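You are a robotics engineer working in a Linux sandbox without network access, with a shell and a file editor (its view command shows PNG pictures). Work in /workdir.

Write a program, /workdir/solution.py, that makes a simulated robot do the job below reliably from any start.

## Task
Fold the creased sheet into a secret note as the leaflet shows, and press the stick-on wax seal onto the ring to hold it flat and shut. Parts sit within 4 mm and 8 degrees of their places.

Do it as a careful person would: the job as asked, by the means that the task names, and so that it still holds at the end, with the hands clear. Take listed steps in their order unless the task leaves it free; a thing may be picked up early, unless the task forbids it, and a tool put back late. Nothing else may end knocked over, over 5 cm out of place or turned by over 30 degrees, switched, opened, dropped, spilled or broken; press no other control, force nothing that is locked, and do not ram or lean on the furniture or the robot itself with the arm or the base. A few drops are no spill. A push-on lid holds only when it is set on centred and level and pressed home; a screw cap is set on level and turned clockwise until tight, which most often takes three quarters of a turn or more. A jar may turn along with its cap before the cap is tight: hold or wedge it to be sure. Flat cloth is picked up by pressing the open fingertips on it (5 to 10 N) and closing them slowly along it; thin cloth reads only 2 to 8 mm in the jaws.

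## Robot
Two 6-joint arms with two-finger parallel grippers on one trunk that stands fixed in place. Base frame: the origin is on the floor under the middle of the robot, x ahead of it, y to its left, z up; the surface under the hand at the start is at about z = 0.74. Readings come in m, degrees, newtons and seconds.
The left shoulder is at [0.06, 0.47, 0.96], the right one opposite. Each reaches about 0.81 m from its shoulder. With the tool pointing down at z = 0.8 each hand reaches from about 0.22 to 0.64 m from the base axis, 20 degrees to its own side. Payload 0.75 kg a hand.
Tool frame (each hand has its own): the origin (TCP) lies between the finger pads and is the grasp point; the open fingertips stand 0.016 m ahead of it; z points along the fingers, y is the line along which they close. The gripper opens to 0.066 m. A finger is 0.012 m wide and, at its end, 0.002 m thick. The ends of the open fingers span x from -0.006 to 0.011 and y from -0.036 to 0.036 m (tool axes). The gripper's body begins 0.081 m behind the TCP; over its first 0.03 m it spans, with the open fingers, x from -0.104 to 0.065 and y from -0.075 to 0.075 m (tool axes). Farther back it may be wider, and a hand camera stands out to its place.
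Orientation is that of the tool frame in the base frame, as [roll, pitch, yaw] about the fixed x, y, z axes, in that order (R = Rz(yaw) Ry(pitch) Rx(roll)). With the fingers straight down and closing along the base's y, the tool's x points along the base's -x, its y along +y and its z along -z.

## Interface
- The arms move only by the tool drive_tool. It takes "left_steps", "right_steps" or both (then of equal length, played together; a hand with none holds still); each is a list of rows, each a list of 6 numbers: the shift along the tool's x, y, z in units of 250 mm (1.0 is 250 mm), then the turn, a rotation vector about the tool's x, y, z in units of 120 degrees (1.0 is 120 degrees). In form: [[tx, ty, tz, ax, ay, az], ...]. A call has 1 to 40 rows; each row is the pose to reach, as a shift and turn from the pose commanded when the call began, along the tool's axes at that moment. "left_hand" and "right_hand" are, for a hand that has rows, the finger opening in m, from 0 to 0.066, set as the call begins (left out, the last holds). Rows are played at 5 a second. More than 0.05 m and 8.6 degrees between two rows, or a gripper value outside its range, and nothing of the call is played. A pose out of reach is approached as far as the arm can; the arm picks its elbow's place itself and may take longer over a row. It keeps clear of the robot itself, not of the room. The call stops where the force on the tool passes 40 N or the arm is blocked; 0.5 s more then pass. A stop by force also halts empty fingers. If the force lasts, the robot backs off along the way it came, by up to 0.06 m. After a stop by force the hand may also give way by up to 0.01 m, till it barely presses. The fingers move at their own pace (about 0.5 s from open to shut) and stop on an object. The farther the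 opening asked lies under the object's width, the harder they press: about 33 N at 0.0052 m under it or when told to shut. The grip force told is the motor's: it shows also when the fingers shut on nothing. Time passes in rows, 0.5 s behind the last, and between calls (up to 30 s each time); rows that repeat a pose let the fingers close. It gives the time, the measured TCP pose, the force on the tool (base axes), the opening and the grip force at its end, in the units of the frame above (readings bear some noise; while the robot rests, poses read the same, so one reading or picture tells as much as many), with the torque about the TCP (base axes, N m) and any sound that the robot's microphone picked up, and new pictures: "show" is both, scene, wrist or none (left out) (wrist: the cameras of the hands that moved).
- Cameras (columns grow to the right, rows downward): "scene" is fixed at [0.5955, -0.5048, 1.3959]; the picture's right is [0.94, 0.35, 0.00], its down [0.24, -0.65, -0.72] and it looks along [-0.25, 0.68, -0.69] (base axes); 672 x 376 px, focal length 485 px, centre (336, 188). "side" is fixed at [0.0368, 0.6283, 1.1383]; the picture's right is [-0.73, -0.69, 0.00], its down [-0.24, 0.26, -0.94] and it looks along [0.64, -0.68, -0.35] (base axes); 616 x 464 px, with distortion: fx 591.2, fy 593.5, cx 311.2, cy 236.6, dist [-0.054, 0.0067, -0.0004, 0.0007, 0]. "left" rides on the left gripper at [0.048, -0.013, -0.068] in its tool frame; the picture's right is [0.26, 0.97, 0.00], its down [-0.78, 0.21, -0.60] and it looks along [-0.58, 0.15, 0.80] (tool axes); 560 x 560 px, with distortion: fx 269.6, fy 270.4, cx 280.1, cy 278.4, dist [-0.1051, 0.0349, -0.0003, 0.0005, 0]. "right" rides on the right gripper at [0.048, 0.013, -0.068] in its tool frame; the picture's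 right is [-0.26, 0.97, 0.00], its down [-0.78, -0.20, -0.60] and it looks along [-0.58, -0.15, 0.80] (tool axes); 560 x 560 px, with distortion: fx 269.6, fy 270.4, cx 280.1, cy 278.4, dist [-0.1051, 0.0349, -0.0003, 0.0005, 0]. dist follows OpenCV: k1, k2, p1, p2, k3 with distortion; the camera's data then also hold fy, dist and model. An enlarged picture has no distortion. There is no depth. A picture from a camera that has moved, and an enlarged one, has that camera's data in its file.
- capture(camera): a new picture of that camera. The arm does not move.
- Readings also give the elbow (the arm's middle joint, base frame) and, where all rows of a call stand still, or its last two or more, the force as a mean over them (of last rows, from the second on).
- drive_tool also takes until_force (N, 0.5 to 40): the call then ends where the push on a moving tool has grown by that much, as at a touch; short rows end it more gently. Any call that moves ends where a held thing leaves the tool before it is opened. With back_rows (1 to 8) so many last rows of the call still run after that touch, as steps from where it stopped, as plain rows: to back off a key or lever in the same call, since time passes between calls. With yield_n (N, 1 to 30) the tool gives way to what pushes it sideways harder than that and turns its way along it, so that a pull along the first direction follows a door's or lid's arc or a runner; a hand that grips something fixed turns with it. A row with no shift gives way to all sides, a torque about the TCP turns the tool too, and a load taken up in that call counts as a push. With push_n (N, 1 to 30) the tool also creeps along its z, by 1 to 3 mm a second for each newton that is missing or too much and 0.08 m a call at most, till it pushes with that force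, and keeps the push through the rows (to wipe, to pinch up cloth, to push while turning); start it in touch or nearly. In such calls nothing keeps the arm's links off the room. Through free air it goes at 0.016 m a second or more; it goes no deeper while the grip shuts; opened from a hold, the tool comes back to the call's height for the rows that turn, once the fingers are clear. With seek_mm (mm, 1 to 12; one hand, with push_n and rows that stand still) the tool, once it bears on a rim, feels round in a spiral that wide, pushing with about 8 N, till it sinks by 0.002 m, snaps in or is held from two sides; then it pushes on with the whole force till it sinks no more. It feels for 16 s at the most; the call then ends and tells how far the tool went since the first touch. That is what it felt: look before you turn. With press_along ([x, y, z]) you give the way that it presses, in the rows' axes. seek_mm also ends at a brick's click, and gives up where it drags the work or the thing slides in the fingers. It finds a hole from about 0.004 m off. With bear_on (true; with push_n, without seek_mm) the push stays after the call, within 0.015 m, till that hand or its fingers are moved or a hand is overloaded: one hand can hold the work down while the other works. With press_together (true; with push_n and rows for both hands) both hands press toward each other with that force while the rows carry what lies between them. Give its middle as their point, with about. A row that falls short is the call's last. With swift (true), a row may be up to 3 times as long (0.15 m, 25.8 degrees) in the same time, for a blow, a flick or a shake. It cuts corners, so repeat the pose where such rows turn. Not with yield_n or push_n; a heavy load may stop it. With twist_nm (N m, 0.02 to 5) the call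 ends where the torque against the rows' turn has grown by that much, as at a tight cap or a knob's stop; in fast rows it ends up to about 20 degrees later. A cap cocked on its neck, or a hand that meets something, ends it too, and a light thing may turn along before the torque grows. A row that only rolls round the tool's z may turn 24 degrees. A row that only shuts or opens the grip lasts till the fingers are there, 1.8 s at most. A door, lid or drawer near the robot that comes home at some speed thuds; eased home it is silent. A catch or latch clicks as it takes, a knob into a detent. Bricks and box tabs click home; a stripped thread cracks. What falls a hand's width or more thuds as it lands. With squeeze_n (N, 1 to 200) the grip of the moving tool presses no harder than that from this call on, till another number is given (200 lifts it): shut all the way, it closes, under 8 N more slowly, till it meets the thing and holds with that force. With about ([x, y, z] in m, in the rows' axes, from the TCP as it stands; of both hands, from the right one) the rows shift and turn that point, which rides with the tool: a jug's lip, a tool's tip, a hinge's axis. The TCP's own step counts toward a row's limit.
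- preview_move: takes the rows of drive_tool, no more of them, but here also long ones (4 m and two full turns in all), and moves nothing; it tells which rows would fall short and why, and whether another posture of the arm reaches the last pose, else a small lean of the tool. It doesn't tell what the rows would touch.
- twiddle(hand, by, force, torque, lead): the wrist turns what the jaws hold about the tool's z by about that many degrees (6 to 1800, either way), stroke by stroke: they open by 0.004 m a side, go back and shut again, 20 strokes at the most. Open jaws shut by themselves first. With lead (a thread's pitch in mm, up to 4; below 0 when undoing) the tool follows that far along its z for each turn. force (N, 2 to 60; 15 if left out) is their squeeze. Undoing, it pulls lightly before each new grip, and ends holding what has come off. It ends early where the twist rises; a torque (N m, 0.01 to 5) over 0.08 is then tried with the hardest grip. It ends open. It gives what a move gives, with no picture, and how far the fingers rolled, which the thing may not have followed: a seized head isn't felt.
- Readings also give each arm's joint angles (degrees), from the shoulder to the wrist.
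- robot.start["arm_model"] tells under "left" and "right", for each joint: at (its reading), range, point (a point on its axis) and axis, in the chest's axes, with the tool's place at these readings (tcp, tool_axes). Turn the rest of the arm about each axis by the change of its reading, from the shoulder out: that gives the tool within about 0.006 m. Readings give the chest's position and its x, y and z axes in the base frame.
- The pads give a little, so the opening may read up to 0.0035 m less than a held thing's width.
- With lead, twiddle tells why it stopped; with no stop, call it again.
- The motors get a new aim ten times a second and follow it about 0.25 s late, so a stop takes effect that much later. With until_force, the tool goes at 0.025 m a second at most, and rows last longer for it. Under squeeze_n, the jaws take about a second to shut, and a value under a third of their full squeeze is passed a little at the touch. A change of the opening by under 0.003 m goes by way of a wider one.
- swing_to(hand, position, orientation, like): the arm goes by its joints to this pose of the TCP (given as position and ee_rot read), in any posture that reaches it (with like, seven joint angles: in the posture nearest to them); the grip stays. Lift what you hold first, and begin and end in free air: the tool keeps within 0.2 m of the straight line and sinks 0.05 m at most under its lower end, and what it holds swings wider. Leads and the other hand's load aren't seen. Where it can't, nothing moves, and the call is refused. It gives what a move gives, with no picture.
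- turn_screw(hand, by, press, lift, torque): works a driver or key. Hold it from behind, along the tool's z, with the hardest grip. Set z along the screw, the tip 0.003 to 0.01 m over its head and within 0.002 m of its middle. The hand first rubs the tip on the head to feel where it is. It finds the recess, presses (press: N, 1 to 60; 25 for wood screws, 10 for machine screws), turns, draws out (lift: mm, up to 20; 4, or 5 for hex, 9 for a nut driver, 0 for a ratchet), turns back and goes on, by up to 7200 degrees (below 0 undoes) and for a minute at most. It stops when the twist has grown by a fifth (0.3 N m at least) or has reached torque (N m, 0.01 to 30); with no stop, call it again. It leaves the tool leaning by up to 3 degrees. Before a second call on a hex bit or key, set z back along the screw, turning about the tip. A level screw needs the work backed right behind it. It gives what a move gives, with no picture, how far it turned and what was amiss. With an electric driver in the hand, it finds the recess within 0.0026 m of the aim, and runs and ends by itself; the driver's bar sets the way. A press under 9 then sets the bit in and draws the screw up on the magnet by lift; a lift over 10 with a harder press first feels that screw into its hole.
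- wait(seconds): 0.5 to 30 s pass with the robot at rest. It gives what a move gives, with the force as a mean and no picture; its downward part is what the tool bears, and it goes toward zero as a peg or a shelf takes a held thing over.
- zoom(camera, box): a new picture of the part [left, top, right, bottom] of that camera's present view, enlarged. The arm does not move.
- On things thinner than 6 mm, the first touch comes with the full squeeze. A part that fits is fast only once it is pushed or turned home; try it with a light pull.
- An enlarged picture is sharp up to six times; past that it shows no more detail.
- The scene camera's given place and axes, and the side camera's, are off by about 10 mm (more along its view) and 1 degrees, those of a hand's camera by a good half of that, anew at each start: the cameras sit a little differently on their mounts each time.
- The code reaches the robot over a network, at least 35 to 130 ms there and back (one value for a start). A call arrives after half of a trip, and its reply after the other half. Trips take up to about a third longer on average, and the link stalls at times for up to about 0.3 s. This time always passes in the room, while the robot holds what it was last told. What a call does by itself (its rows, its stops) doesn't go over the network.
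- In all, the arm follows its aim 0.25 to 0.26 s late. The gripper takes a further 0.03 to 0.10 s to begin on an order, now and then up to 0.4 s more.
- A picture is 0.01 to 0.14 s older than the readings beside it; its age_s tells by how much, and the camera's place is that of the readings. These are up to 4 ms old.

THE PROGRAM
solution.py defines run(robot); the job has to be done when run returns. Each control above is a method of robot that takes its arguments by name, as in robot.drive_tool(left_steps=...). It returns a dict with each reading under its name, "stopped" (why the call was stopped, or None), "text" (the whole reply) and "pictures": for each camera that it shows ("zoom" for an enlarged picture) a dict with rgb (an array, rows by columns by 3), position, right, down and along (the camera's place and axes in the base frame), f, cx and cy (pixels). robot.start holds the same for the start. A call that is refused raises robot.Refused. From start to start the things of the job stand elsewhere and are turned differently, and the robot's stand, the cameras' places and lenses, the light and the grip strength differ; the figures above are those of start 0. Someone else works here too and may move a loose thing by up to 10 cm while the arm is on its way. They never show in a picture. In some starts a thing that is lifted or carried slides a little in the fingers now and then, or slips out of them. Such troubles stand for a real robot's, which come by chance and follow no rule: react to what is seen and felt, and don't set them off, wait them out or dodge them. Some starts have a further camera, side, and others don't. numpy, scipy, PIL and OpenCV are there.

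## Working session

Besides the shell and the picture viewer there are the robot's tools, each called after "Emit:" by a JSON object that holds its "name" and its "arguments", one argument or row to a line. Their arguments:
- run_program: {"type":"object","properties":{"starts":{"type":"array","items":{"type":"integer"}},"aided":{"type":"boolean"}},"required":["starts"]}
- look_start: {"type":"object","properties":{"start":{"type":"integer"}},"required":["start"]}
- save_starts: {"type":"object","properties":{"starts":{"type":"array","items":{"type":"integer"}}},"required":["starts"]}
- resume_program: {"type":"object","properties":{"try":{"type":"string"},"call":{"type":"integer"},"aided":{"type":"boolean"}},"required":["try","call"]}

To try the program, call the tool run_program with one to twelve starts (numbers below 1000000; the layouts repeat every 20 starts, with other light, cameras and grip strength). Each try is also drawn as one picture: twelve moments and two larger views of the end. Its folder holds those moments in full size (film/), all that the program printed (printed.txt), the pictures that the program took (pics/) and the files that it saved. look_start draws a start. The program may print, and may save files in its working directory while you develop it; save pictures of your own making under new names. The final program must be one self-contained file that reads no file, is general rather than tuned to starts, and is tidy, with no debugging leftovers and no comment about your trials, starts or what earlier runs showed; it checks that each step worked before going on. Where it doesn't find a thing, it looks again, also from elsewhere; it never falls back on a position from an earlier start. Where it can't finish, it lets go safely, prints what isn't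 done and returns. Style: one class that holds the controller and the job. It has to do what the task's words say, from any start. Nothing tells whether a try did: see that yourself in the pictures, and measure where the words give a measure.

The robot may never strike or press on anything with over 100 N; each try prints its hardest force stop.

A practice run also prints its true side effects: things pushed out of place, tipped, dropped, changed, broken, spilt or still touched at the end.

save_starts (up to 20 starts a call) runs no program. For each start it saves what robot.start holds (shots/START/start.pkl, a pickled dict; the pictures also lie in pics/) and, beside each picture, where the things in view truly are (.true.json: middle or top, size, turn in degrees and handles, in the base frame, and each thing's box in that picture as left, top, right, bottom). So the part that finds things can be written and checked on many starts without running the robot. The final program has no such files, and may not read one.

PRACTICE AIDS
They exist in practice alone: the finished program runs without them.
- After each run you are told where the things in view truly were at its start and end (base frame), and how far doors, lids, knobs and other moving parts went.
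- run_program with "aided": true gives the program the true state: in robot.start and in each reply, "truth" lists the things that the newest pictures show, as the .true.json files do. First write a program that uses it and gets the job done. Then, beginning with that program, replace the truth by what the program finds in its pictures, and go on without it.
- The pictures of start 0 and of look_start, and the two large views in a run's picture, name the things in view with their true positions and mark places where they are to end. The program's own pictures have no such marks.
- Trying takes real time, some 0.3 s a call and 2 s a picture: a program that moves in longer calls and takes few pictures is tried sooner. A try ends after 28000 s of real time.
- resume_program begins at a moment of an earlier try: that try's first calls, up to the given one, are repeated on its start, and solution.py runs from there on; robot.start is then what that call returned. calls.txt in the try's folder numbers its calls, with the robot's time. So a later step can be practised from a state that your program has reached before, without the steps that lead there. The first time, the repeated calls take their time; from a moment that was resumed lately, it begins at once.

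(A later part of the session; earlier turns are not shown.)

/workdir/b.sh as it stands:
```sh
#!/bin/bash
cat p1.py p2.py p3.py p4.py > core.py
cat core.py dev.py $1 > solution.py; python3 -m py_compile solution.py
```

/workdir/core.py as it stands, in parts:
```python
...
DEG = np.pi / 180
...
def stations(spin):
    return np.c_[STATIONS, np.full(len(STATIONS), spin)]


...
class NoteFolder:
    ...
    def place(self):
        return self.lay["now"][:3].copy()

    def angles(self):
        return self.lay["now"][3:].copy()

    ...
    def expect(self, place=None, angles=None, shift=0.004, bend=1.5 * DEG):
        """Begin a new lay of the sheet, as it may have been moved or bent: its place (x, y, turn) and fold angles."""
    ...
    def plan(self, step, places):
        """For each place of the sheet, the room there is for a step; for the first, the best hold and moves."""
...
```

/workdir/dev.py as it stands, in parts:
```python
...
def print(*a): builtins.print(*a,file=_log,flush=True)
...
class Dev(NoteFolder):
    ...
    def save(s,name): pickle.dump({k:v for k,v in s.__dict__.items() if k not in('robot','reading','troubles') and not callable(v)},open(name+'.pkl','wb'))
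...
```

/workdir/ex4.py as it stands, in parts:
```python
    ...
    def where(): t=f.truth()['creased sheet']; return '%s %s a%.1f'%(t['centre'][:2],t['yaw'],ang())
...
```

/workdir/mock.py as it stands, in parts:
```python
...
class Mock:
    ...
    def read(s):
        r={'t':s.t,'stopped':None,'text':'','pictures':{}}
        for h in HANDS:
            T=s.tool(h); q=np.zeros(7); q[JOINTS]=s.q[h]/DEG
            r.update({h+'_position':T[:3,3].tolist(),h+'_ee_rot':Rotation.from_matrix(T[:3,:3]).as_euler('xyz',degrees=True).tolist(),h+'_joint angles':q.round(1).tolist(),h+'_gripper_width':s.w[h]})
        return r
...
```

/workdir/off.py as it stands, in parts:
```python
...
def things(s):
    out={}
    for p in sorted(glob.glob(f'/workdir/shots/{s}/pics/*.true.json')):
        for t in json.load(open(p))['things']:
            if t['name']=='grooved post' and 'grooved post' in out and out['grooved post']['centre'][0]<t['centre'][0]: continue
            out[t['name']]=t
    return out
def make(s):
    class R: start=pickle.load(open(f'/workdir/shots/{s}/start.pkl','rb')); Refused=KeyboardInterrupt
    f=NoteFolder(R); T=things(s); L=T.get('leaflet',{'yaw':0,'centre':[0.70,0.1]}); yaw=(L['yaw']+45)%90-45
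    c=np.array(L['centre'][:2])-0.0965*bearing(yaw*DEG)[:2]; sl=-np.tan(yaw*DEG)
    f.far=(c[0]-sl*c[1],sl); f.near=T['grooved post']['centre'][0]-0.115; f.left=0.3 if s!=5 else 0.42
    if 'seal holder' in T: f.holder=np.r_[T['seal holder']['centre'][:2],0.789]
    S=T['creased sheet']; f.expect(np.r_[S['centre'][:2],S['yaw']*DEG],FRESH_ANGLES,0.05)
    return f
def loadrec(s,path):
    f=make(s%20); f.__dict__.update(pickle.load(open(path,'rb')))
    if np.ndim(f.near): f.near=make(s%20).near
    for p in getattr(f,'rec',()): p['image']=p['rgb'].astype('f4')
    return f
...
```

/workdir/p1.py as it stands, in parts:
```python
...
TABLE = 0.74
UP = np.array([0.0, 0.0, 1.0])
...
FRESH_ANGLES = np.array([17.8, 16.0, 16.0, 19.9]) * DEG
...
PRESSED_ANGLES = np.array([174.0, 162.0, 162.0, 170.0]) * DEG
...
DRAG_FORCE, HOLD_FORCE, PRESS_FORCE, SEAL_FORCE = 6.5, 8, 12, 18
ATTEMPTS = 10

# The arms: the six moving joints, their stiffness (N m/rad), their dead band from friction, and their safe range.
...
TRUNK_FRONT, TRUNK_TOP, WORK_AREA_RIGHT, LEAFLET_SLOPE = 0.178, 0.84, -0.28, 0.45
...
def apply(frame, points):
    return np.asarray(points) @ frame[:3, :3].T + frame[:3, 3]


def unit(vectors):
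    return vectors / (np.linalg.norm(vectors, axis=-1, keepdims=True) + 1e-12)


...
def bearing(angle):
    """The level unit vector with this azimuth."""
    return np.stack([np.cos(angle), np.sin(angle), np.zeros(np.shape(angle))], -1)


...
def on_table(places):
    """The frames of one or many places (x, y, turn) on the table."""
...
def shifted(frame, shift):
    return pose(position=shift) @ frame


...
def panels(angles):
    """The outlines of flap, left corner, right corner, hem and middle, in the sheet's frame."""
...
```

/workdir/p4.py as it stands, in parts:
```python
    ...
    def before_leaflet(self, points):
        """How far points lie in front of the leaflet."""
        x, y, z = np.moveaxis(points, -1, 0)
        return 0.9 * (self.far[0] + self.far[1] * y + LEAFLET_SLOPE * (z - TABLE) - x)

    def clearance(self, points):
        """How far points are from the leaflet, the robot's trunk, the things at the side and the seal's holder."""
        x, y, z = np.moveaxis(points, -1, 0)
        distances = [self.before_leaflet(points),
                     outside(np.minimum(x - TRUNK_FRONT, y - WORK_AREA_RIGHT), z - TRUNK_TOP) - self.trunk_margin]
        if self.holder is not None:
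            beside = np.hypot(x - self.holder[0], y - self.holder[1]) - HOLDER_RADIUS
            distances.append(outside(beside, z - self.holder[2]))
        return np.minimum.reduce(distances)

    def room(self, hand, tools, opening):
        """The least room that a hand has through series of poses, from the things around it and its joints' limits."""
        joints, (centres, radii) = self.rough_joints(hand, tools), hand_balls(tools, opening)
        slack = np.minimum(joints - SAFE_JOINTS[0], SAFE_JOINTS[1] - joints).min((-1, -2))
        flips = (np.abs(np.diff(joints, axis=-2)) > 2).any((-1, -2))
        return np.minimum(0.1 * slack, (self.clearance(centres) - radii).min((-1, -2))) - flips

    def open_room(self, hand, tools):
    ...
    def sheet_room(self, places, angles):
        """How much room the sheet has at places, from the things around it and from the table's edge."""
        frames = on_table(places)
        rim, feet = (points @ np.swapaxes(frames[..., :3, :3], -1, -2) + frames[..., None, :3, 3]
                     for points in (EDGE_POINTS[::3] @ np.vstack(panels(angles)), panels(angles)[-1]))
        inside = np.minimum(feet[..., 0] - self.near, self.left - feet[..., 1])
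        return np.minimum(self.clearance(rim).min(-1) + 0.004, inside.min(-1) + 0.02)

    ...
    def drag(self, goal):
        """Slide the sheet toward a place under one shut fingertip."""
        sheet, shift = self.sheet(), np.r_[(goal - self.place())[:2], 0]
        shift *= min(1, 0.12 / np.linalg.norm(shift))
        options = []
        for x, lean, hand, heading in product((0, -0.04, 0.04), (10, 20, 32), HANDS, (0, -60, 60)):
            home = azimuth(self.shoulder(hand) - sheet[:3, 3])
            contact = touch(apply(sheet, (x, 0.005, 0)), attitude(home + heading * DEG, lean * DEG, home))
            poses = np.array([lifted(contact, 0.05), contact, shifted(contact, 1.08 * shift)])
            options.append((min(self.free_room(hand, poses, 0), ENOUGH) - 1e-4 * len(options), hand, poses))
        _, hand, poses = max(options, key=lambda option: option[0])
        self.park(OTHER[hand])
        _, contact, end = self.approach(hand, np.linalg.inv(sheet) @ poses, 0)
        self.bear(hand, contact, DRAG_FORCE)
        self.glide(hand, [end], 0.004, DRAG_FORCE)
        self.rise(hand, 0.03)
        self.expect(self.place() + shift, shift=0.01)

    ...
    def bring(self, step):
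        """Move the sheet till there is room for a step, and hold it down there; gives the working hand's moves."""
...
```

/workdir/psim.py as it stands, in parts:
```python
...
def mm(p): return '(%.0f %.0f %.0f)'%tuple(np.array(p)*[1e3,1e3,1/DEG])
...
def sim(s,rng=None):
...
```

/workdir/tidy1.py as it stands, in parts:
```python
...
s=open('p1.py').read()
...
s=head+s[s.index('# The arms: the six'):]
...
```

```bash
cd /workdir; echo 125; awk '/bring 4/{p=1} p' runs/051_start125/log.txt | cut -c1-210 | head -40; echo; echo 136; cut -c1-230 runs/051_start136/log.txt | sed -n 1,200p | grep -v '^  views' | sed -n 1,110p
```

```text
125
t760 bring 4 margin 19.2 | T 180 180 180 180 (348 29 1)
  confirm right 135/8 sur 10 d [ 0.3 -1.7  0. ]
t766 find_seal [ 383.3 -131.6 -118.9] z785 holder [ 411.3 -147.1] | TS [0.382, -0.127, 0.787] -119.0 0 
t788 pick_seal [ 384.  -130.7 -118.9] w 0.0436 | TS [0.381, -0.127, 0.803] -118.0 0 
!! t789 glide RuntimeError('the right hand was stopped: stopped in row 2 (right hand): the held thing left the tool; the commanded pose is now the measured one') | T 180 180 180 180 (350 31 1) ['stopped in row 
  views [('137/0', [174.0, 162.0, 162.0, 171.0]), ('116/3', [174.0, 163.0, 163.0, 171.0]), ('116/7', [174.0, 163.0, 163.0, 171.0])]
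  new lay, surprise 146 116/7 E [173. 162. 162. 170.] [350.  29.   1.] | T 177 162 162 171 (348 33 1)
t820 locate 116/7 E [172. 164. 164. 171.] [353.  29.   1.] | T 177 162 162 171 (348 33 1)
  confirm left 97/1 sur 6 d [ 0.1  0.1 -0.1]
t836 bring 4 margin 17.1 | T 180 180 180 180 (351 33 1)
  confirm right 129/8 sur 11 d [-3.3  0.2  0. ]
t842 find_seal [ 384.2 -127.7 -117.7] z785 holder [ 412.5 -142.6] | TS [0.383, -0.123, 0.787] -117.0 0 
t863 pick_seal [ 384.7 -126.7 -117.9] w 0.0446 | TS [0.383, -0.123, 0.804] -118.0 0 
  confirm right 87/7 sur 50 d [-0.5 -3.4 -0.3]
t871 check_grasp miss [-5.7 -3.9 30.7] ring [  3.6 -16.1] z 772.2 
  confirm right 69/1 sur 9 d [-0.1 -1.  -0.1]
t872 check_grasp miss [1.4 1.6 7.9] ring [  3.7 -17.2] z 749.4 
  confirm right 66/0 sur 6 d [ 0.  -0.4 -0. ]
t883 check_grasp miss [0.3 0.6 0.8] ring [  4.2 -17. ] z 742.3 
t887 set_seal ring [  4.2 -17.    1.5] grasp [  0.7   3.2 -89.6] | TS [0.357, 0.021, 0.743] 2.0 2 | T 180 180 180 180 (356 38 2)
t914 seal_note False miss 0.7 | TS [0.357, 0.018, 0.743] 3.0 2 | T 180 180 180 180 (356 35 3)
  views [('132/0', [179.0, 179.0, 179.0, 180.0]), ('107/0', [179.0, 179.0, 179.0, 180.0]), ('114/0', [179.0, 179.0, 179.0, 180.0])]
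  new lay, surprise 105 114/0 E [178. 179. 179. 180.] [357.  31.   2.] | T 180 180 180 180 (355 36 3)
t935 locate 114/0 E [178. 179. 179. 180.] [358.  31.   2.] | T 180 180 180 180 (355 36 3)
  confirm right 146/0 sur 15 d [-0.   0.3 -0.1]
t947 seal_note True miss 1.6 | TS [0.356, 0.019, 0.744] 3.0 2 | T 180 180 180 180 (355 36 3)
END t952 | T 180 180 180 180 (355 36 3) | TS [0.356, 0.019, 0.744] 3.0 2 real 696

136
t19 locate 106/0 E [18. 16. 16. 19.] [356.  30. -91.] | T 18 16 16 20 (364 35 -91)
t48 calibrate left n7 fingers 5 far [ 496. -180.] near/left [168. 270.] E [17. 16. 15. 20.] [354.  32. -92.] | T 18 16 16 20 (364 35 -91)
t80 calibrate right n13 fingers 5 far [ 508. -220.] near/left [168. 270.] E [18. 16. 16. 20.] [361.  34. -91.] | T 18 16 16 20 (364 35 -91)
t90 find_seal [ 317.8 -231.7 -114.2] z785 holder [ 347.  -244.9] | TS [0.319, -0.23, 0.787] -114.0 0 
t90 plan_turn right fold 0 skew 28 [410. -46. -91.] -> [338.   2.   0.] 
  confirm right 58/0 sur 1 d [-0.1 -0.  -0. ]
t115 drag [410. -46. -91.] | T 16 16 16 23 (407 -37 -90)
t115 turn_sheet [338.  18.   0.] -> [410.  -45.9 -91. ] fold None | T 16 16 16 23 (407 -37 -90)
t126 locate 134/0 E [17. 16. 16. 22.] [405. -40. -90.] | T 16 16 16 23 (407 -37 -90)
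t126 plan_turn right fold 0 skew 28 [410. -62. -90.] -> [350. -14.   0.] 
  confirm right 28/0 sur -1 d [0. 0. 0.]
t148 drag [410. -62. -90.] | T 17 16 16 21 (407 -56 -90)
t148 turn_sheet [338.  18.   0.] -> [410. -62. -90.] fold None | T 17 16 16 21 (407 -56 -90)
t160 locate 148/0 E [17. 17. 16. 20.] [406. -59. -90.] | T 17 16 16 21 (407 -56 -90)
t160 plan_turn right fold 0 skew 28 [406.1 -58.9 -90. ] -> [350. -14.   0.] 
  confirm right 138/0 sur 4 d [ 0.3 -0.3  0.1]
t193 turn_sheet [338.  18.   0.] -> [350. -14.   0.] fold 0 | T 48 16 16 21 (354 7 -1)
t217 locate 152/0 E [49. 17. 16. 21.] [352.   2.  -1.] | T 48 16 16 21 (354 7 -1)
  confirm left 122/1 sur 2 d [0.1 0.1 0. ]
!! t231 bear RuntimeError('the left hand was stopped: out of reach') | T 48 16 16 21 (354 7 -1) ["left hand out of reach, approached as far as the arm can: row 3 (row 3: the arm would meet the robot's body; short by 0.004 m and 1.
t244 locate 141/1 E [49. 16. 16. 21.] [352.   3.  -1.] | T 47 16 16 21 (353 9 -1)
  confirm left 52/0 sur 10 d [ 0.1 -0.3  0.1]
t257 drag [338.   2.  -1.] | T 46 16 16 20 (345 13 -1)
t261 locate 150/0 E [47. 16. 16. 20.] [343.   7.  -1.] | T 46 16 16 20 (345 13 -1)
  confirm left 111/1 sur 4 d [-0.1 -0.   0.1]
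t272 bring 0 margin 13.6 | T 46 16 16 20 (345 13 -1)
  confirm right 132/0 sur 7 d [-0.2 -0.3 -0.3]
t293 fold 0 | T 81 16 16 20 (345 14 -1)
t308 locate 140/1 E [80. 15. 15. 21.] [342.   9.  -1.] | T 81 16 16 20 (344 15 -1)
  confirm left 92/27 sur -1 d [0. 0. 0.]
t320 bring 0 margin 15.4 | T 80 16 16 20 (345 15 -1)
  confirm right 69/9 sur 7 d [ 0.3 -0.7  0.1]
t365 fold 0 | T 175 16 16 20 (344 14 -2)
t379 locate 160/0 E [174.  14.  14.  22.] [342.   9.  -2.] | T 175 16 16 20 (344 15 -2)
  confirm left 75/0 sur 3 d [ 0.1  0.2 -0. ]
t398 drag [362.  -14.   -2.2] | T 175 16 16 22 (362 -10 -3)
t402 locate 119/4 E [174.  14.  14.  23.] [362. -16.  -3.] | T 175 16 16 22 (362 -10 -3)
  confirm right 85/1 sur 10 d [ 1.1 -0.2  0.2]
t418 bring 1 margin 0.2 | T 180 16 16 22 (362 -11 -3)
  confirm left 143/2 sur 5 d [ 0.8  0.5 -0. ]
t441 fold 1 | T 180 84 16 21 (362 -12 -3)
t462 locate 152/3 E [174.  84.  13.  22.] [361. -18.  -3.] | T 175 84 16 21 (362 -13 -3)
  confirm right 101/2 sur 24 d [-0.3  0.6  0.3]
t484 bring 1 margin 1.9 | T 180 84 16 21 (362 -14 -3)
  confirm left 93/1 sur 2 d [0.7 1.3 0. ]
t522 fold 1 | T 180 162 16 21 (362 -15 -4)
t543 locate 141/1 E [174. 163.  13.  22.] [359. -20.  -4.] | T 175 162 16 21 (361 -16 -4)
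  confirm left 70/0 sur 6 d [ 0.   0.3 -0. ]
t565 drag [314.  -14.   -3.8] | T 175 162 16 20 (319 -3 -3)
t569 locate 137/3 E [173. 163.  13.  21.] [318.  -8.  -3.] | T 175 162 16 20 (319 -3 -3)
!! t569 bring RuntimeError('there is no room for both hands') | T 175 162 16 20 (319 -3 -3) []
t584 locate 138/3 E [173. 163.  13.  21.] [318.  -8.  -3.] | T 175 162 16 20 (319 -3 -3)
  confirm left 76/0 sur 2 d [ 0.2  0.2 -0. ]
t598 drag [314.  -14.   -3.2] | T 175 162 16 20 (318 -2 -3)
t602 locate 135/3 E [173. 162.  13.  20.] [317.  -8.  -3.] | T 175 162 16 20 (318 -2 -3)
  confirm left 74/0 sur 1 d [0.3 0.2 0. ]
t614 drag [314.  -14.   -3.1] | T 175 162 16 20 (318 -4 -3)
t618 locate 138/3 E [173. 162.  13.  21.] [317.  -9.  -3.] | T 175 162 16 20 (318 -4 -3)
!! t618 bring RuntimeError('there is no room for both hands') | T 175 162 16 20 (318 -4 -3) []
t633 locate 138/3 E [173. 162.  13.  21.] [317.  -9.  -3.] | T 175 162 16 20 (318 -4 -3)
  confirm left 74/0 sur 3 d [ 0.5  0.  -0. ]
t645 drag [314.  -14.   -2.9] | T 175 162 16 20 (318 -4 -3)
t649 locate 136/3 E [174. 162.  13.  20.] [317.  -9.  -3.] | T 175 162 16 20 (318 -4 -3)
  confirm right 80/0 sur 8 d [ 0.5 -0.4 -0. ]
t664 bring 2 margin -7.3 | T 180 162 16 20 (316 -5 -3)
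  confirm left 43/0 sur 9 d [4.1 5.4 0.1]
t686 fold 2 | T 180 162 76 18 (314 -9 -3)
t706 locate 147/7 E [174. 162.  76.  19.] [312. -15.  -3.] | T 174 162 76 18 (314 -10 -3)
  confirm left 77/0 sur 2 d [-0.   0.2 -0. ]
t725 drag [338.   18.   -2.9] | T 174 162 76 18 (333 20 -4)
t729 locate 139/1 E [175. 162.  75.  18.] [333.  15.  -3.] | T 174 162 76 18 (333 20 -4)
  confirm right 94/4 sur 8 d [-0.   0.2  0.2]
t744 bring 2 margin 12.5 | T 180 162 76 18 (333 18 -3)
  confirm left 49/0 sur 2 d [ 1.9  3.7 -0. ]
t789 fold 2 | T 180 162 162 18 (331 17 -3)
t809 locate 139/3 E [173. 162. 163.  19.] [329.  10.  -2.] | T 174 162 162 18 (330 14 -3)
  confirm left 82/0 sur 2 d [ 0.2  0.1 -0. ]
t828 drag [338.  -14.   -2.4] | T 174 162 162 20 (340 -8 -2)
t832 locate 140/0 E [172. 162. 163.  19.] [340. -12.  -2.] | T 174 162 162 20 (340 -8 -2)
  confirm right 151/0 sur 5 d [0.8 0.1 0.1]
t848 bring 3 margin 19.0 | T 180 180 162 20 (340 -9 -2)
  confirm left 146/0 sur 4 d [0.4 3.9 0. ]
t872 fold 3 | T 180 180 162 80 (343 -15 -2)
t893 locate 108/6 E [172. 163. 163.  80.] [341. -20.  -1.] | T 174 162 162 80 (342 -16 -2)
  confirm right 69/5 sur 9 d [-0.3  0.3  0.1]
t912 bring 3 margin 20.0 | T 180 180 162 80 (342 -17 -2)
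  confirm left 73/20 sur -1 d [0. 0. 0.]
t958 fold 3 | T 180 180 162 171 (341 -16 -1)
t977 locate 121/0 E [171. 165. 164. 170.] [339. -21.  -1.] | T 177 162 162 170 (341 -18 -1)
  confirm left 82/2 sur 12 d [-0.1  0.2 -0.1]
t996 bring 4 margin 6.0 | T 180 180 180 180 (338 -15 -1)
  confirm right 141/7 sur 10 d [ 1.6 -2.  -0. ]
t1002 find_seal [ 318.6 -234.  -114. ] z785 holder [ 347.8 -247. ] | TS [0.319, -0.23, 0.787] -114.0 0 
t1020 pick_seal [ 318.6 -234.  -114.2] w 0.0446 | TS [0.32, -0.231, 0.805] -114.0 0 
  confirm right 91/4 sur 42 d [ 0.6 -1.   0. ]
t1028 check_grasp miss [-1.3  1.2 32.3] ring [  2.1 -16.5] z 773.8 
  confirm right 77/0 sur 6 d [-0.  -0.7 -0. ]
t1030 check_grasp miss [-0.2  1.3  9.7] ring [  1.9 -17.1] z 751.2 
  confirm right 70/0 sur 4 d [ 0.  -0.3 -0. ]
t1044 check_grasp miss [-1.4 -0.8 -0.6] ring [  2.4 -17.3] z 740.9 
  confirm right 73/1 sur 4 d [-0.  -0.2 -0. ]
t1045 check_grasp miss [-1.3 -0.4  3.8] ring [  2.6 -17.2] z 745.3 
  confirm right 53/1 sur 3 d [-0.  -0.1  0. ]
t1060 check_grasp miss [-1.  -0.1 -0.7] ring [  3.  -17.4] z 740.8 
t1062 set_seal ring [  3.  -17.4   1.5] grasp [ -0.6   1.5 -90. ] | TS [0.339, -0.031, 0.743] 0.0 2 | T 180 180 180 180 (341 -13 -1)
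t1096 seal_note False miss 1.0 | TS [0.339, -0.033, 0.743] 1.0 2 | T 180 180 180 180 (341 -15 0)
  new lay, surprise 89 110/0 E [178. 179. 179. 180.] [338. -18.   1.] | T 180 180 180 180 (340 -14 0)
t1111 locate 110/0 E [178. 179. 179. 180.] [339. -18.   1.] | T 180 180 180 180 (340 -14 0)
  confirm right 155/1 sur 18 d [-0.3  0.5 -0. ]
t1123 seal_note True miss 1.1 | TS [0.339, -0.032, 0.744] 1.0 2 | T 180 180 180 180 (340 -14 0)
```

```bash
cd /workdir; echo 137; cut -c1-330 runs/051_start137/log.txt | grep -B8 -A10 '!!'; head -12 runs/051_start125/calls.txt | cut -c1-200
```

```text
137
t342 bring 1 margin 18.1 | T 180 16 16 20 (438 42 4)
  confirm left 158/10 sur 12 d [1.8 1.9 0.3]
t366 fold 1 | T 180 83 16 17 (439 42 4)
  views [('139/3', [175.0, 90.0, 14.0, 17.0]), ('162/0', [174.0, 84.0, 14.0, 18.0]), ('153/2', [173.0, 83.0, 13.0, 19.0]), ('138/7', [173.0, 82.0, 12.0, 19.0])]
t391 locate 138/7 E [174.  83.  14.  18.] [434.  43.   4.] | T 175 83 16 17 (438 42 4)
  confirm right 70/0 sur 34 d [-0.  -0.1  0. ]
t413 bring 1 margin 19.4 | T 180 83 16 17 (437 39 4)
  confirm left 98/0 sur 8 d [2.3 4.4 0.2]
!! t445 glide RuntimeError('the left hand was stopped: out of reach') | T 180 162 16 18 (434 41 2) ['left hand out of reach, approached as far as the arm can: row 1 (row 1: the arm would meet the other arm; short by 0.009 m and 0.0 degrees)']
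  views [('138/3', [174.0, 159.0, 13.0, 18.0]), ('156/6', [174.0, 162.0, 14.0, 19.0]), ('143/4', [174.0, 162.0, 14.0, 20.0]), ('131/1', [173.0, 163.0, 13.0, 18.0])]
  new lay, surprise 196 131/1 E [174. 159.  13.  18.] [423.  34.   2.] | T 175 162 16 18 (425 32 2)
t479 locate 131/1 E [173. 162.  13.  19.] [422.  34.   2.] | T 175 162 16 18 (425 32 2)
  confirm left 77/0 sur 3 d [-0.   0.2  0. ]
t505 drag [350.   98.    2.2] | T 175 161 16 19 (351 99 2)
t508 locate 136/3 E [173. 163.  13.  19.] [348. 101.   2.] | T 175 161 16 19 (351 99 2)
  confirm right 108/4 sur 4 d [-0.2  0.2  0.3]
t528 bring 2 margin 17.6 | T 180 161 16 19 (350 97 2)
  confirm left 52/0 sur 13 d [2.8 1.8 0.2]
t546 fold 2 | T 180 161 87 19 (349 96 1)
1 1.8 s drive_tool
2 2.6 s swing_to
3 4.7 s drive_tool
4 6.5 s drive_tool
5 7.3 s swing_to
6 11.9 s drive_tool
7 14.3 s drive_tool
8 18.9 s drive_tool
9 19.6 s drive_tool
10 19.7 s capture
11 24.7 s drive_tool
12 26.2 s drive_tool
```

```bash
cd /workdir; ls runs/051_start136/*.pkl | xargs -n1 basename | tr '\n' ' '; cat > t36.py <<'P'
exec(open('/workdir/off.py').read())
import glob
for name,step in (('f0_244',0),('f1_379',1),('f2_584',2),('f3_809',3)):
    f=loadrec(136,'runs/051_start136/%s.pkl'%name)
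    print(name,'far',np.array(f.far)*1e3,'near',f.near,'tm',f.trunk_margin,f.angles()/DEG)
    for sp in (-60,-45,-30,-20,-10,-3,0,10,20,30,45):
        P=stations(sp*DEG); t=time.time(); m=f.plan(step,P)[0]; b=m.argmax()
        print('  spin',sp,'best %.1f'%(m[b]*1e3),P[b][:2]*1e3,'n>0',(m>0).sum(),'%.1fs'%(time.time()-t))
P
python3 t36.py
```

```text
f0_244.pkl f0_308.pkl f0_90.pkl f1_379.pkl f1_462.pkl f2_543.pkl f2_584.pkl f2_633.pkl f2_706.pkl f3_809.pkl f3_893.pkl rec_1111.pkl rec_19.pkl rec_217.pkl rec_308.pkl rec_379.pkl rec_462.pkl rec_543.pkl rec_706.pkl rec_809.pkl rec_893.pkl rec_977.pkl seal_1111.pkl seal_977.pkl f0_244 far [ 508. -220.] near 0.16800000000000007 tm 0.004 [48.9 16.5 16.2 21.1]
  spin -60 best 5.1 [374. -14.] n>0 19 1.0s
  spin -45 best 5.3 [362. -30.] n>0 8 0.9s
  spin -30 best 2.6 [350. -30.] n>0 5 0.9s
  spin -20 best 8.0 [350. -46.] n>0 5 1.0s
  spin -10 best 8.6 [350. -30.] n>0 13 0.9s
  spin -3 best 16.6 [338.   2.] n>0 28 1.0s
  spin 0 best 16.8 [338.  18.] n>0 31 1.0s
  spin 10 best 16.9 [350. -30.] n>0 31 1.0s
  spin 20 best 12.5 [362. -46.] n>0 16 1.0s
  spin 30 best 9.7 [362. -46.] n>0 13 1.0s
  spin 45 best 5.6 [350. -14.] n>0 5 0.9s
f1_379 far [ 508. -200.] near 0.16800000000000007 tm 0.004 [174.1  14.5  14.1  21.7]
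  spin -60 best 20.0 [350. -30.] n>0 100 0.5s
  spin -45 best 17.7 [350. -62.] n>0 52 0.5s
  spin -30 best 11.7 [350. -62.] n>0 14 0.5s
  spin -20 best 6.6 [350. -62.] n>0 5 0.5s
  spin -10 best 4.6 [362. -62.] n>0 2 0.5s
  spin -3 best 1.2 [362. -62.] n>0 4 0.5s
  spin 0 best 0.9 [374. -62.] n>0 1 0.5s
  spin 10 best 0.5 [374. -62.] n>0 3 0.5s
  spin 20 best -5.1 [374. -62.] n>0 0 0.5s
  spin 30 best -9.5 [374.   2.] n>0 0 0.5s
  spin 45 best -8.5 [374. -62.] n>0 0 0.5s
f2_584 far [ 508. -200.] near 0.16800000000000007 tm 0.004 [173.3 162.9  12.7  20.8]
  spin -60 best 1.6 [314.  82.] n>0 1 0.5s
  spin -45 best -4.6 [326. 114.] n>0 0 0.5s
  spin -30 best -7.0 [314. 146.] n>0 0 0.5s
  spin -20 best -10.3 [314.  82.] n>0 0 0.5s
  spin -10 best -9.2 [314. -46.] n>0 0 0.5s
  spin -3 best -5.8 [314. -46.] n>0 0 0.5s
  spin 0 best -3.7 [314. -62.] n>0 0 0.5s
  spin 10 best -3.6 [338. -46.] n>0 0 0.5s
  spin 20 best -4.0 [338.  50.] n>0 0 0.5s
  spin 30 best -2.7 [350. -30.] n>0 0 0.5s
  spin 45 best 7.3 [362. -62.] n>0 20 0.5s
f3_809 far [ 508. -220.] near 0.16800000000000007 tm 0.004 [172.5 162.3 162.8  19.3]
  spin -60 best 17.6 [314. -14.] n>0 61 1.4s
  spin -45 best 18.2 [338. -14.] n>0 50 1.4s
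  spin -30 best 17.0 [338. -62.] n>0 23 1.4s
  spin -20 best 13.7 [338. -62.] n>0 22 1.4s
  spin -10 best 14.8 [338. -62.] n>0 27 1.4s
  spin -3 best 18.7 [350. -62.] n>0 32 1.4s
  spin 0 best 20.0 [338. -46.] n>0 36 1.4s
  spin 10 best 17.7 [350. -62.] n>0 31 1.4s
  spin 20 best 15.7 [362. -62.] n>0 16 1.4s
  spin 30 best 11.8 [362. -46.] n>0 16 1.5s
  spin 45 best 13.8 [362. -62.] n>0 16 1.4s
```

```bash
cd /workdir; for d in runs/04[4-9]_* runs/05*_*; do [ -f $d/log.txt ] || continue; o=$(grep -h 'bring [0-9] margin\|no room' $d/log.txt | awk '{ if ($0 ~ /no room/) printf "NOROOM "; else if ($5<6) printf "%s:%s ", $3, $5 }'); [ -n "$o" ] && echo "$d $o"; done; echo; grep -h '!!' runs/04[4-9]_*/log.txt runs/05*/log.txt | grep -o "out of reach.*" | cut -c1-170 | sort | uniq -c | sort -rn | head -20
```

```text
runs/044_start76 1:1.2 1:2.9 2:-4.1 
runs/045_start96 1:1.0 1:1.2 2:-2.3 
runs/050_start116 1:1.4 1:3.4 2:-6.7 
runs/051_start136 1:0.2 1:1.9 NOROOM NOROOM 2:-7.3 

      1 out of reach') | T 80 16 16 19 (362 138 -1) ["left hand out of reach, approached as far as the arm can: row 5 (row 5: the arm would meet the robot's body; short by 0.007 
      1 out of reach') | T 80 16 16 19 (359 136 -1) ["left hand out of reach, approached as far as the arm can: row 3 (row 3: the arm would meet the robot's body; short by 0.004 
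      1 out of reach') | T 79 16 16 19 (360 140 -1) ["left hand out of reach, approached as far as the arm can: row 4 (row 4: the arm would meet the robot's body; short by 0.003 
      1 out of reach') | T 48 16 16 21 (354 7 -1) ["left hand out of reach, approached as far as the arm can: row 3 (row 3: the arm would meet the robot's body; short by 0.004 m 
      1 out of reach') | T 180 180 16 20 (363 -32 2) ["left hand out of reach, approached as far as the arm can: row 3 (row 3: the arm would meet the robot's body; short by 0.003
      1 out of reach') | T 180 180 16 20 (362 -52 -5) ["left hand out of reach, approached as far as the arm can: row 3 (row 3: the arm would meet the robot's body; short by 0.00
      1 out of reach') | T 180 162 16 18 (434 41 2) ['left hand out of reach, approached as far as the arm can: row 1 (row 1: the arm would meet the other arm; short by 0.009 m a
      1 out of reach') | T 18 16 16 20 (421 24 -91) ["left hand out of reach, approached as far as the arm can: row 2 (row 2: the arm would meet the robot's body; short by 0.009 
```

```bash
cd /workdir; cat > t37.py <<'P'
exec(open('/workdir/off.py').read())
f=loadrec(136,'runs/051_start136/f2_584.pkl')
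sr=f.sheet_room
for y in (-0.062,-0.03,0.002):
  for x in (0.29,0.302,0.314,0.326):
    P=np.array([(x,y,-3*DEG)])
    f.sheet_room=lambda p,a:np.full(len(p),1.); m=f.plan(2,P)[0][0]
    print(x,y,'hands %.1f sheet %.1f'%(m*1e3,sr(P,f.angles())[0]*1e3))
P
python3 t37.py; ls runs/051_start136/film | head -20; ls shots/16/pics
```

```text
0.29 -0.062 hands 0.9 sheet -29.8
0.302 -0.062 hands -2.3 sheet -17.8
0.314 -0.062 hands -7.8 sheet -5.8
0.326 -0.062 hands -19.8 sheet 6.2
0.29 -0.03 hands 6.0 sheet -29.8
0.302 -0.03 hands 9.8 sheet -17.8
0.314 -0.03 hands -0.3 sheet -5.8
0.326 -0.03 hands -11.1 sheet 6.2
0.29 0.002 hands 7.6 sheet -29.8
0.302 0.002 hands 4.7 sheet -17.8
0.314 0.002 hands -6.1 sheet -5.8
0.326 0.002 hands -16.9 sheet 6.2
00_0s.png
01_37s.png
02_85s.png
03_140s.png
04_197s.png
05_285s.png
06_356s.png
07_495s.png
08_685s.png
09_848s.png
10_991s.png
11_1127s.png
000_left.json
000_left.png
000_left.true.json
000_right.json
000_right.png
000_right.true.json
000_scene.json
000_scene.png
000_scene.true.json
000_side.json
000_side.png
000_side.true.json
```

```bash
cd /workdir; python3 - <<'P'
from PIL import Image
a=Image.open('runs/051_start136/film/08_685s.png').convert('RGB'); b=Image.open('shots/16/pics/000_scene.png').convert('RGB'); c=Image.open('shots/16/pics/000_side.png').convert('RGB')
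print(a.size,b.size,c.size)
W=a.width+max(b.width,c.width); im=Image.new('RGB',(W,max(a.height,b.height+c.height))); im.paste(a,(0,0)); im.paste(b,(a.width,0)); im.paste(c,(a.width,b.height)); im.save('pics/m.png')
P
```

```text
(640, 400) (672, 376) (616, 464)
```

View /workdir/pics/m.png

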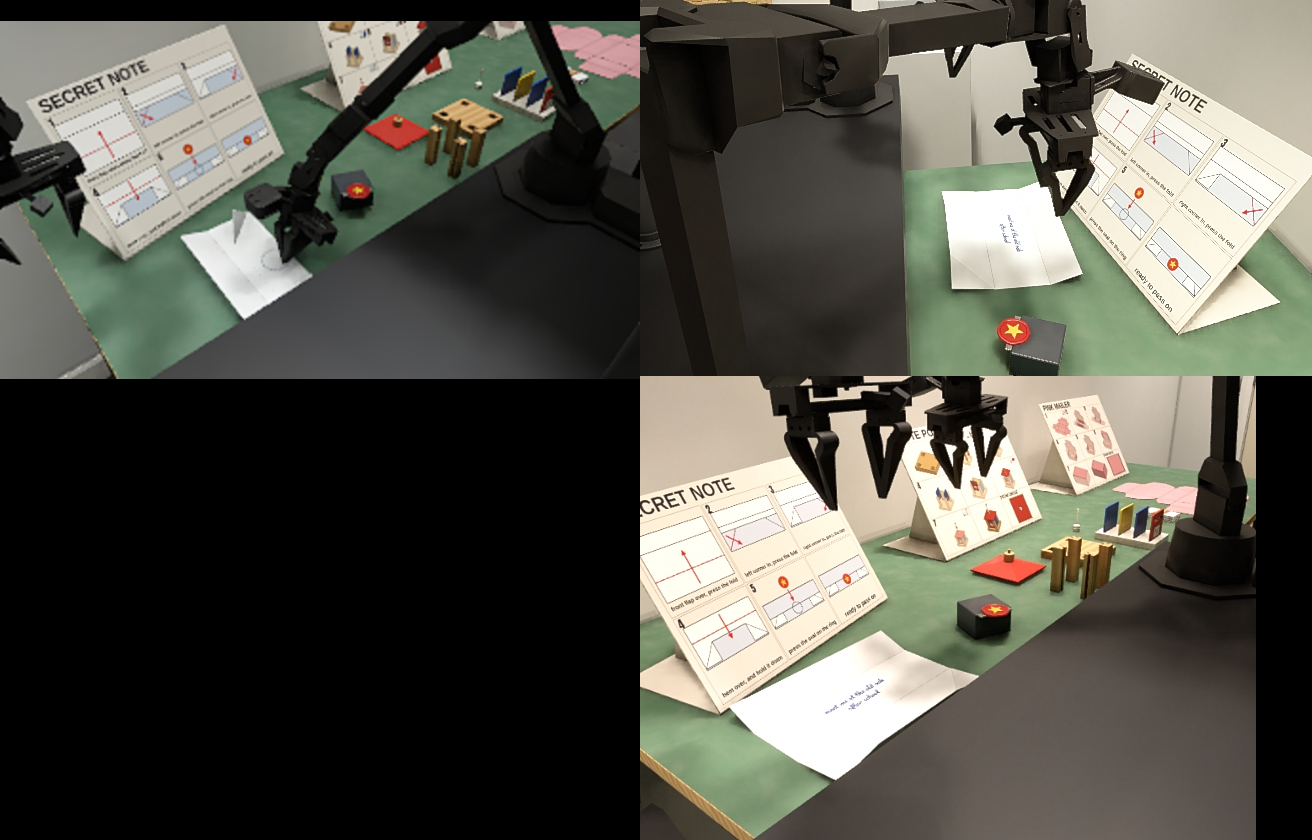

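```bash
cd /workdir; cat > t38.py <<'P'
import glob,re,numpy as np
np.set_printoptions(precision=2,suppress=True,linewidth=170)
R=[]
for d in sorted(glob.glob('runs/04[45]_*')+glob.glob('runs/05*')):
    L=open(d+'/log.txt').read().split('\n'); E=T=None
    for i,l in enumerate(L):
        t=re.search(r'\((-?\d+) (-?\d+) (-?\d+)\)',l)
        m=re.match(r't\d+ drag \[(.*?)\]',l)
        if m and E is not None and t:
            g=np.array(m[1].split(),float)[:2]; s=g-E[:2]; n=np.linalg.norm(s); u=s/n; n=min(n,120)
            a=np.array([float(t[1]),float(t[2])])-T
            R.append((n,a@u,u[0]*a[1]-u[1]*a[0],np.degrees(np.arctan2(u[1],u[0]))))
        m=re.search(r'locate \S+ E \[.*?\] \[(.*?)\]',l)
        if m: E=np.array(m[1].split(),float)
        if t: T=np.array([float(t[1]),float(t[2])])
R=np.array(R); print(len(R))
for lo,hi in ((0,10),(10,20),(20,30),(30,45),(45,60),(60,90),(90,121)):
    k=(R[:,0]>=lo)&(R[:,0]<hi); print(lo,hi,k.sum(),'short mean %.1f sd %.1f'%((R[k,0]-R[k,1]).mean(),(R[k,0]-R[k,1]).std()),'side sd %.1f'%R[k,2].std())
k=R[:,0]>10; print(np.polyfit(R[k,0]*1.08,R[k,1],1))
for lo in range(-180,180,45):
    k=(R[:,3]>=lo)&(R[:,3]<lo+45)
    if k.any(): print(lo,k.sum(),'lost %.1f sd %.1f'%((1.08*R[k,0]-R[k,1]).mean(),(1.08*R[k,0]-R[k,1]).std()))
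P
python3 t38.py
```

```text
153
0 10 9 short mean 6.3 sd 1.0 side sd 1.5
10 20 7 short mean 6.1 sd 3.2 side sd 3.0
20 30 16 short mean 4.7 sd 3.4 side sd 3.7
30 45 17 short mean 6.4 sd 6.6 side sd 4.8
45 60 19 short mean 2.8 sd 3.2 side sd 5.1
60 90 43 short mean 0.9 sd 4.6 side sd 4.6
90 121 42 short mean 10.1 sd 20.3 side sd 4.8
[ 0.88 -2.15]
-180 12 lost 14.1 sd 8.9
-135 32 lost 10.1 sd 3.1
-90 46 lost 11.4 sd 18.2
-45 16 lost 6.9 sd 1.7
0 6 lost 15.3 sd 7.4
45 5 lost 5.0 sd 2.9
90 9 lost 1.3 sd 1.7
135 26 lost 12.2 sd 13.8
```

```bash
cd /workdir; cat psim.py; cat > t39.py <<'P'
exec(open('/workdir/off.py').read())
for s in range(20):
    T=things(s); g=lambda n:(T[n]['centre'][:2],T[n]['yaw']) if n in T else None
    print(s,g('creased sheet'),g('seal holder'),g('leaflet'),T['grooved post']['centre'][:2])
P
python3 t39.py
```

```text
exec(open('off.py').read())
LEFTS={0:.38,7:.37,16:.27,17:.32,12:.32,5:.42}
FARS={7:(.716,-.03),9:(.70,0),19:(.66,0)}
def mm(p): return '(%.0f %.0f %.0f)'%tuple(np.array(p)*[1e3,1e3,1/DEG])
class Sim(NoteFolder):
    def approach(s,hand,poses,opening):
        s.log.append('%s%.0f'%(hand[0],1e3*s.room(hand,s.sheet()@poses,opening))); return s.sheet()@poses
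    def nop(s,*a,**k): pass
    bear=glide=settle=grip=rise=park=travel=confirm=nop
    def locate(s): s.log.append(mm(s.place())); s.doubted=None
    def loaded(s,h): return False
    def drag(s,g): s.log.append('drag'); NoteFolder.drag(s,g)
    def adjust(s,n=0): pass
    def plan_turn(s,*a):
        r=NoteFolder.plan_turn(s,*a); s.log.append("[%s%s %.0f]"%(r[0][0],"F..H"[r[1]],r[2][2][0,2]*100)); return r
def sim(s,rng=None):
    f=make(s); f.__class__=Sim; f.log=[]; f.left=LEFTS.get(s,.3); f.far=FARS.get(s,(f.far[0]-.006,f.far[1])); f.near=max(f.near,.172)
    if rng is not None:
        for k in range(50):
            p=f.place()+np.r_[rng.uniform(-.07,.07,2),rng.uniform(-.6,.6)]
            if f.sheet_room(p,FRESH_ANGLES)>0.004: f.expect(p); break
    f.log.append(mm(f.place())); t=time.time()
    try:
        for step in STEPS:
            f.bring(step); f.log.pop(); f.log.append('S%d:%.0f'%(step,f.plan(step,[f.place()])[0][0]*1e3))
            if step<4: f.expect(angles=np.where(np.arange(4)==step,PRESSED_ANGLES,f.angles()))
    except RuntimeError as e: f.log.append('!! %s'%e)
    print(s,' '.join(f.log),'%.0fs'%(time.time()-t),flush=True); return f
if __name__=='__main__':
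    for s in (list(map(int,sys.argv[1:])) or range(20)): sim(s%20,np.random.default_rng(s) if s>=20 else None)
0 ([0.486, 0.108], 97.0) ([0.531, -0.133], -65.0) ([0.728, 0.113], -86.0) [0.315, -0.43]
1 ([0.404, 0.055], -58.0) ([0.418, -0.23], -105.0) ([0.681, -0.048], -98.0) [0.265, -0.465]
2 ([0.408, 0.105], -143.0) ([0.438, -0.113], -121.0) ([0.755, 0.173], -92.0) [0.315, -0.38]
3 ([0.438, 0.161], -94.0) ([0.304, -0.163], -64.0) ([0.687, -0.059], -88.0) [0.265, -0.365]
4 ([0.398, 0.091], -115.0) ([0.471, -0.131], -107.0) ([0.685, 0.014], -78.0) [0.265, -0.415]
5 ([0.427, 0.241], -71.0) ([0.409, -0.142], -119.0) ([0.668, -0.014], -99.0) [0.265, -0.38]
6 ([0.41, 0.028], -90.0) ([0.468, -0.171], -73.0) ([0.634, 0.122], -81.0) [0.265, -0.43]
7 ([0.48, 0.078], 172.0) ([0.523, -0.175], -78.0) None [0.365, -0.43]
8 ([0.427, 0.132], -112.0) ([0.444, -0.119], -61.0) ([0.674, 0.103], -83.0) [0.315, -0.38]
9 ([0.424, 0.106], -24.0) ([0.464, -0.165], -71.0) None [0.365, -0.43]
10 ([0.455, 0.061], -50.0) ([0.383, -0.179], -88.0) ([0.799, -0.019], -84.0) [0.365, -0.53]
11 ([0.396, 0.058], -110.0) ([0.546, -0.173], -69.0) ([0.732, 0.09], -86.0) [0.315, -0.48]
12 ([0.467, 0.042], -92.0) ([0.375, -0.217], -90.0) ([0.706, 0.005], -89.0) [0.315, -0.48]
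13 ([0.416, 0.124], -102.0) ([0.391, -0.122], -108.0) ([0.671, 0.085], -82.0) [0.265, -0.43]
14 ([0.437, 0.124], -96.0) ([0.405, -0.128], -99.0) ([0.64, 0.04], -97.0) [0.315, -0.43]
15 ([0.408, 0.175], 105.0) ([0.414, -0.157], -88.0) ([0.662, -0.042], -86.0) [0.265, -0.365]
16 ([0.364, 0.035], -91.0) ([0.348, -0.243], -114.0) ([0.614, -0.008], -79.0) [0.265, -0.53]
17 ([0.383, 0.138], 93.0) ([0.474, -0.163], -80.0) ([0.719, 0.061], -74.0) [0.315, -0.415]
18 ([0.367, 0.074], -95.0) ([0.506, -0.094], -66.0) ([0.695, -0.014], -91.0) [0.265, -0.43]
19 ([0.412, 0.103], 9.0) ([0.445, -0.096], -127.0) None [0.315, -0.38]
```

```bash
cd /workdir; python3 - <<'P'
s=open('p4.py').read()
s=s.replace('''    def clearance(self, points):
''','''    def clearance(self, points, trunk_margin=0.0):
''')
s=s.replace("z - TRUNK_TOP) - self.trunk_margin]","z - TRUNK_TOP) - trunk_margin]")
s=s.replace('''        return np.minimum(0.1 * slack, (self.clearance(centres) - radii).min((-1, -2))) - flips
''','''        return np.minimum(0.1 * slack, (self.clearance(centres, self.trunk_margin) - radii).min((-1, -2))) - flips
''')
s=s.replace("shifted(contact, 1.08 * shift)])","shifted(contact, shift + DRAG_LOSS * unit(shift))])")
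open('p4.py','w').write(s)
s=open('p1.py').read()
s=s.replace("ATTEMPTS = 10\n","DRAG_LOSS = 0.007\nATTEMPTS = 10\n")
open('p1.py','w').write(s)
P
./b.sh
cat > rsim.py <<'P'
exec(open('psim.py').read().split("def sim(")[0])
def layout(n,tight=False):
    r=np.random.default_rng(n); f=make(n%20); f.__class__=Sim; f.log=[]
    while 1:
        near=0.15 if tight else r.choice([.15,.2,.25],p=[.45,.4,.15]); yaw=np.clip(r.normal(4,7),-16,16)*DEG
        c=np.array([near+(r.uniform(.44,.475) if tight else r.uniform(.44,.565)),r.uniform(-.06,.17)])-0.0965*bearing(yaw)[:2]; sl=-np.tan(yaw)
        f.far=(c[0]-sl*c[1]-.006,sl); f.near=max(near,.168); f.left=r.uniform(.27,.42)
        f.holder=np.array([near+r.uniform(.13,.36),r.uniform(-.245,-.09),.789])
        if f.before_leaflet(f.holder*(1,1,0)+UP*TABLE)<.04: continue
        for k in range(30):
            p=np.array([r.uniform(.35,.5),r.uniform(.02,.25),r.uniform(-np.pi,np.pi)])
            pts=apply(on_table(p),np.vstack(panels(FRESH_ANGLES)))
            if f.sheet_room(p,FRESH_ANGLES)>0.01 and pts[:,0].min()>near+.04 and pts[:,1].max()<f.left: f.expect(p); return f,r
def rsim(n,tight):
    f,r=layout(n,tight); head='near %.0f far %.0f %.2f left %.0f hold %.0f %.0f '%(f.near*1e3,f.far[0]*1e3,f.far[1],f.left*1e3,*f.holder[:2]*1e3); f.log.append(mm(f.place())); ms=[]; t=time.time()
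    try:
        for step in STEPS:
            f.bring(step); f.log.pop(); ms.append(f.plan(step,[f.place()])[0][0]*1e3); f.log.append('S%d:%.0f'%(step,ms[-1]))
            if step<4: f.expect(angles=np.where(np.arange(4)==step,PRESSED_ANGLES,f.angles()))
    except RuntimeError as e: f.log.append('!! %s'%e)
    print(n,'min %.0f'%min(ms+[99]),head,' '.join(f.log),flush=True)
if __name__=='__main__':
    for n in range(int(sys.argv[1]),int(sys.argv[2])): rsim(n,len(sys.argv)>3)
P
export OMP_NUM_THREADS=1 OPENBLAS_NUM_THREADS=1; (timeout 560 python3 rsim.py 0 60 > r0.txt 2>&1 &  timeout 560 python3 rsim.py 60 120 > r1.txt 2>&1; wait); cat r0.txt r1.txt | wc -l; cat r0.txt r1.txt | awk '$3<3 || /!!/' | cut -c1-330
```

```text
120
19 min 0 near 168 far 511 -0.19 left 317 hold 445 -124  (356 62 104) [lF -47] drag l38 (302 34 104) [lF -47] l-3 (326 146 0) drag l31 (338 50 0) S0:16 drag l30 (362 2 0) S1:2 drag l32 (314 -14 0) S2:0 drag l36 (338 2 0) S3:20 drag l33 (326 -14 0) S4:10
20 min 0 near 168 far 514 -0.22 left 331 hold 296 -230  (361 32 111) [lF -47] drag l34 (314 -14 111) [lF -47] l2 (326 82 0) S0:12 drag l19 (364 -32 0) S1:4 drag l22 (314 -30 0) S2:0 drag l26 (338 -30 0) S3:20 drag l27 (326 -30 0) S4:12
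26 min 0 near 168 far 520 -0.24 left 321 hold 501 -164  (366 34 105) [lF -47] drag l29 (314 -30 105) [lF -47] l3 (326 82 0) S0:12 drag l19 (368 -30 0) S1:6 drag l21 (326 -30 0) S2:0 S3:12 S4:12
60 min 2 near 168 far 505 -0.01 left 307 hold 316 -167  (358 160 -91) [lF 47] drag l32 (402 49 -91) [lF 47] drag r18 (446 -62 -91) [rF -0] r30 (338 50 0) S0:16 drag l43 (362 50 0) S1:2 drag l28 (333 166 0) drag l22 (326 194 0) S2:7 S3:12 drag l24 (326 74 0) drag l45 (326 50 0) S4:12
92 min -4 near 168 far 492 -0.04 left 300 hold 394 -179  (358 147 -86) [lF -0] drag l29 (403 36 -86) [rF -47] drag l31 (410 66 -86) [rF -47] r2 (338 2 0) S0:15 drag r32 (362 -62 0) S1:-4 drag l11 (314 -46 0) S2:-1 drag l13 (338 -62 0) S3:18 drag l16 (326 -62 0) S4:8
```

```bash
cd /workdir; export OMP_NUM_THREADS=1 OPENBLAS_NUM_THREADS=1; (timeout 560 python3 rsim.py 200 230 t > r0.txt 2>&1 &  timeout 560 python3 rsim.py 230 260 t > r1.txt 2>&1; wait); cat r0.txt r1.txt | wc -l; cat r0.txt r1.txt | awk '{print $3}' | sort -n | uniq -c | tr '\n' ';'; echo; cat r0.txt r1.txt | awk '$3<-3 || /!!/' | cut -c1-300
```

```text
60
      1 -7;      1 -3;      1 -0;     11 0;      3 1;     11 2;      1 3;      2 4;      1 5;      3 6;      4 7;      3 8;      6 9;      1 10;      1 11;      6 12;      3 13;      1 99;
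223 min 13 near 168 far 488 0.00 left 330 hold 281 -178  (355 75 -83) [rF -47] drag l42 (398 162 -83) [lF -47] l3 (326 146 0) drag l31 (338 114 0) S0:13 drag l39 (362 114 0) !! there is no room for both hands
227 min 99 near 168 far 495 -0.29 left 326 hold 476 -191  (352 67 105) !! there is no room to turn the sheet
229 min -7 near 168 far 491 -0.18 left 336 hold 426 -151  (359 75 -71) [lF 47] drag l21 (392 -41 -71) [rF -0] r-4 (326 34 0) S0:12 drag l14 (362 -46 0) S1:-7 drag l17 (314 -46 0) !! there is no room for both hands
```

```bash
cd /workdir; ls -d runs/* | tail -1; diff old/v051/core.py core.py; pgrep -fa rsim
```

```text
runs/051_start139
46a47
> DRAG_LOSS = 0.007
1103c1104
<     def clearance(self, points):
---
>     def clearance(self, points, trunk_margin=0.0):
1107c1108
<                      outside(np.minimum(x - TRUNK_FRONT, y - WORK_AREA_RIGHT), z - TRUNK_TOP) - self.trunk_margin]
---
>                      outside(np.minimum(x - TRUNK_FRONT, y - WORK_AREA_RIGHT), z - TRUNK_TOP) - trunk_margin]
1118c1119
<         return np.minimum(0.1 * slack, (self.clearance(centres) - radii).min((-1, -2))) - flips
---
>         return np.minimum(0.1 * slack, (self.clearance(centres, self.trunk_margin) - radii).min((-1, -2))) - flips
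1233c1234
<             poses = np.array([lifted(contact, 0.05), contact, shifted(contact, 1.08 * shift)])
---
>             poses = np.array([lifted(contact, 0.05), contact, shifted(contact, shift + DRAG_LOSS * unit(shift))])
```

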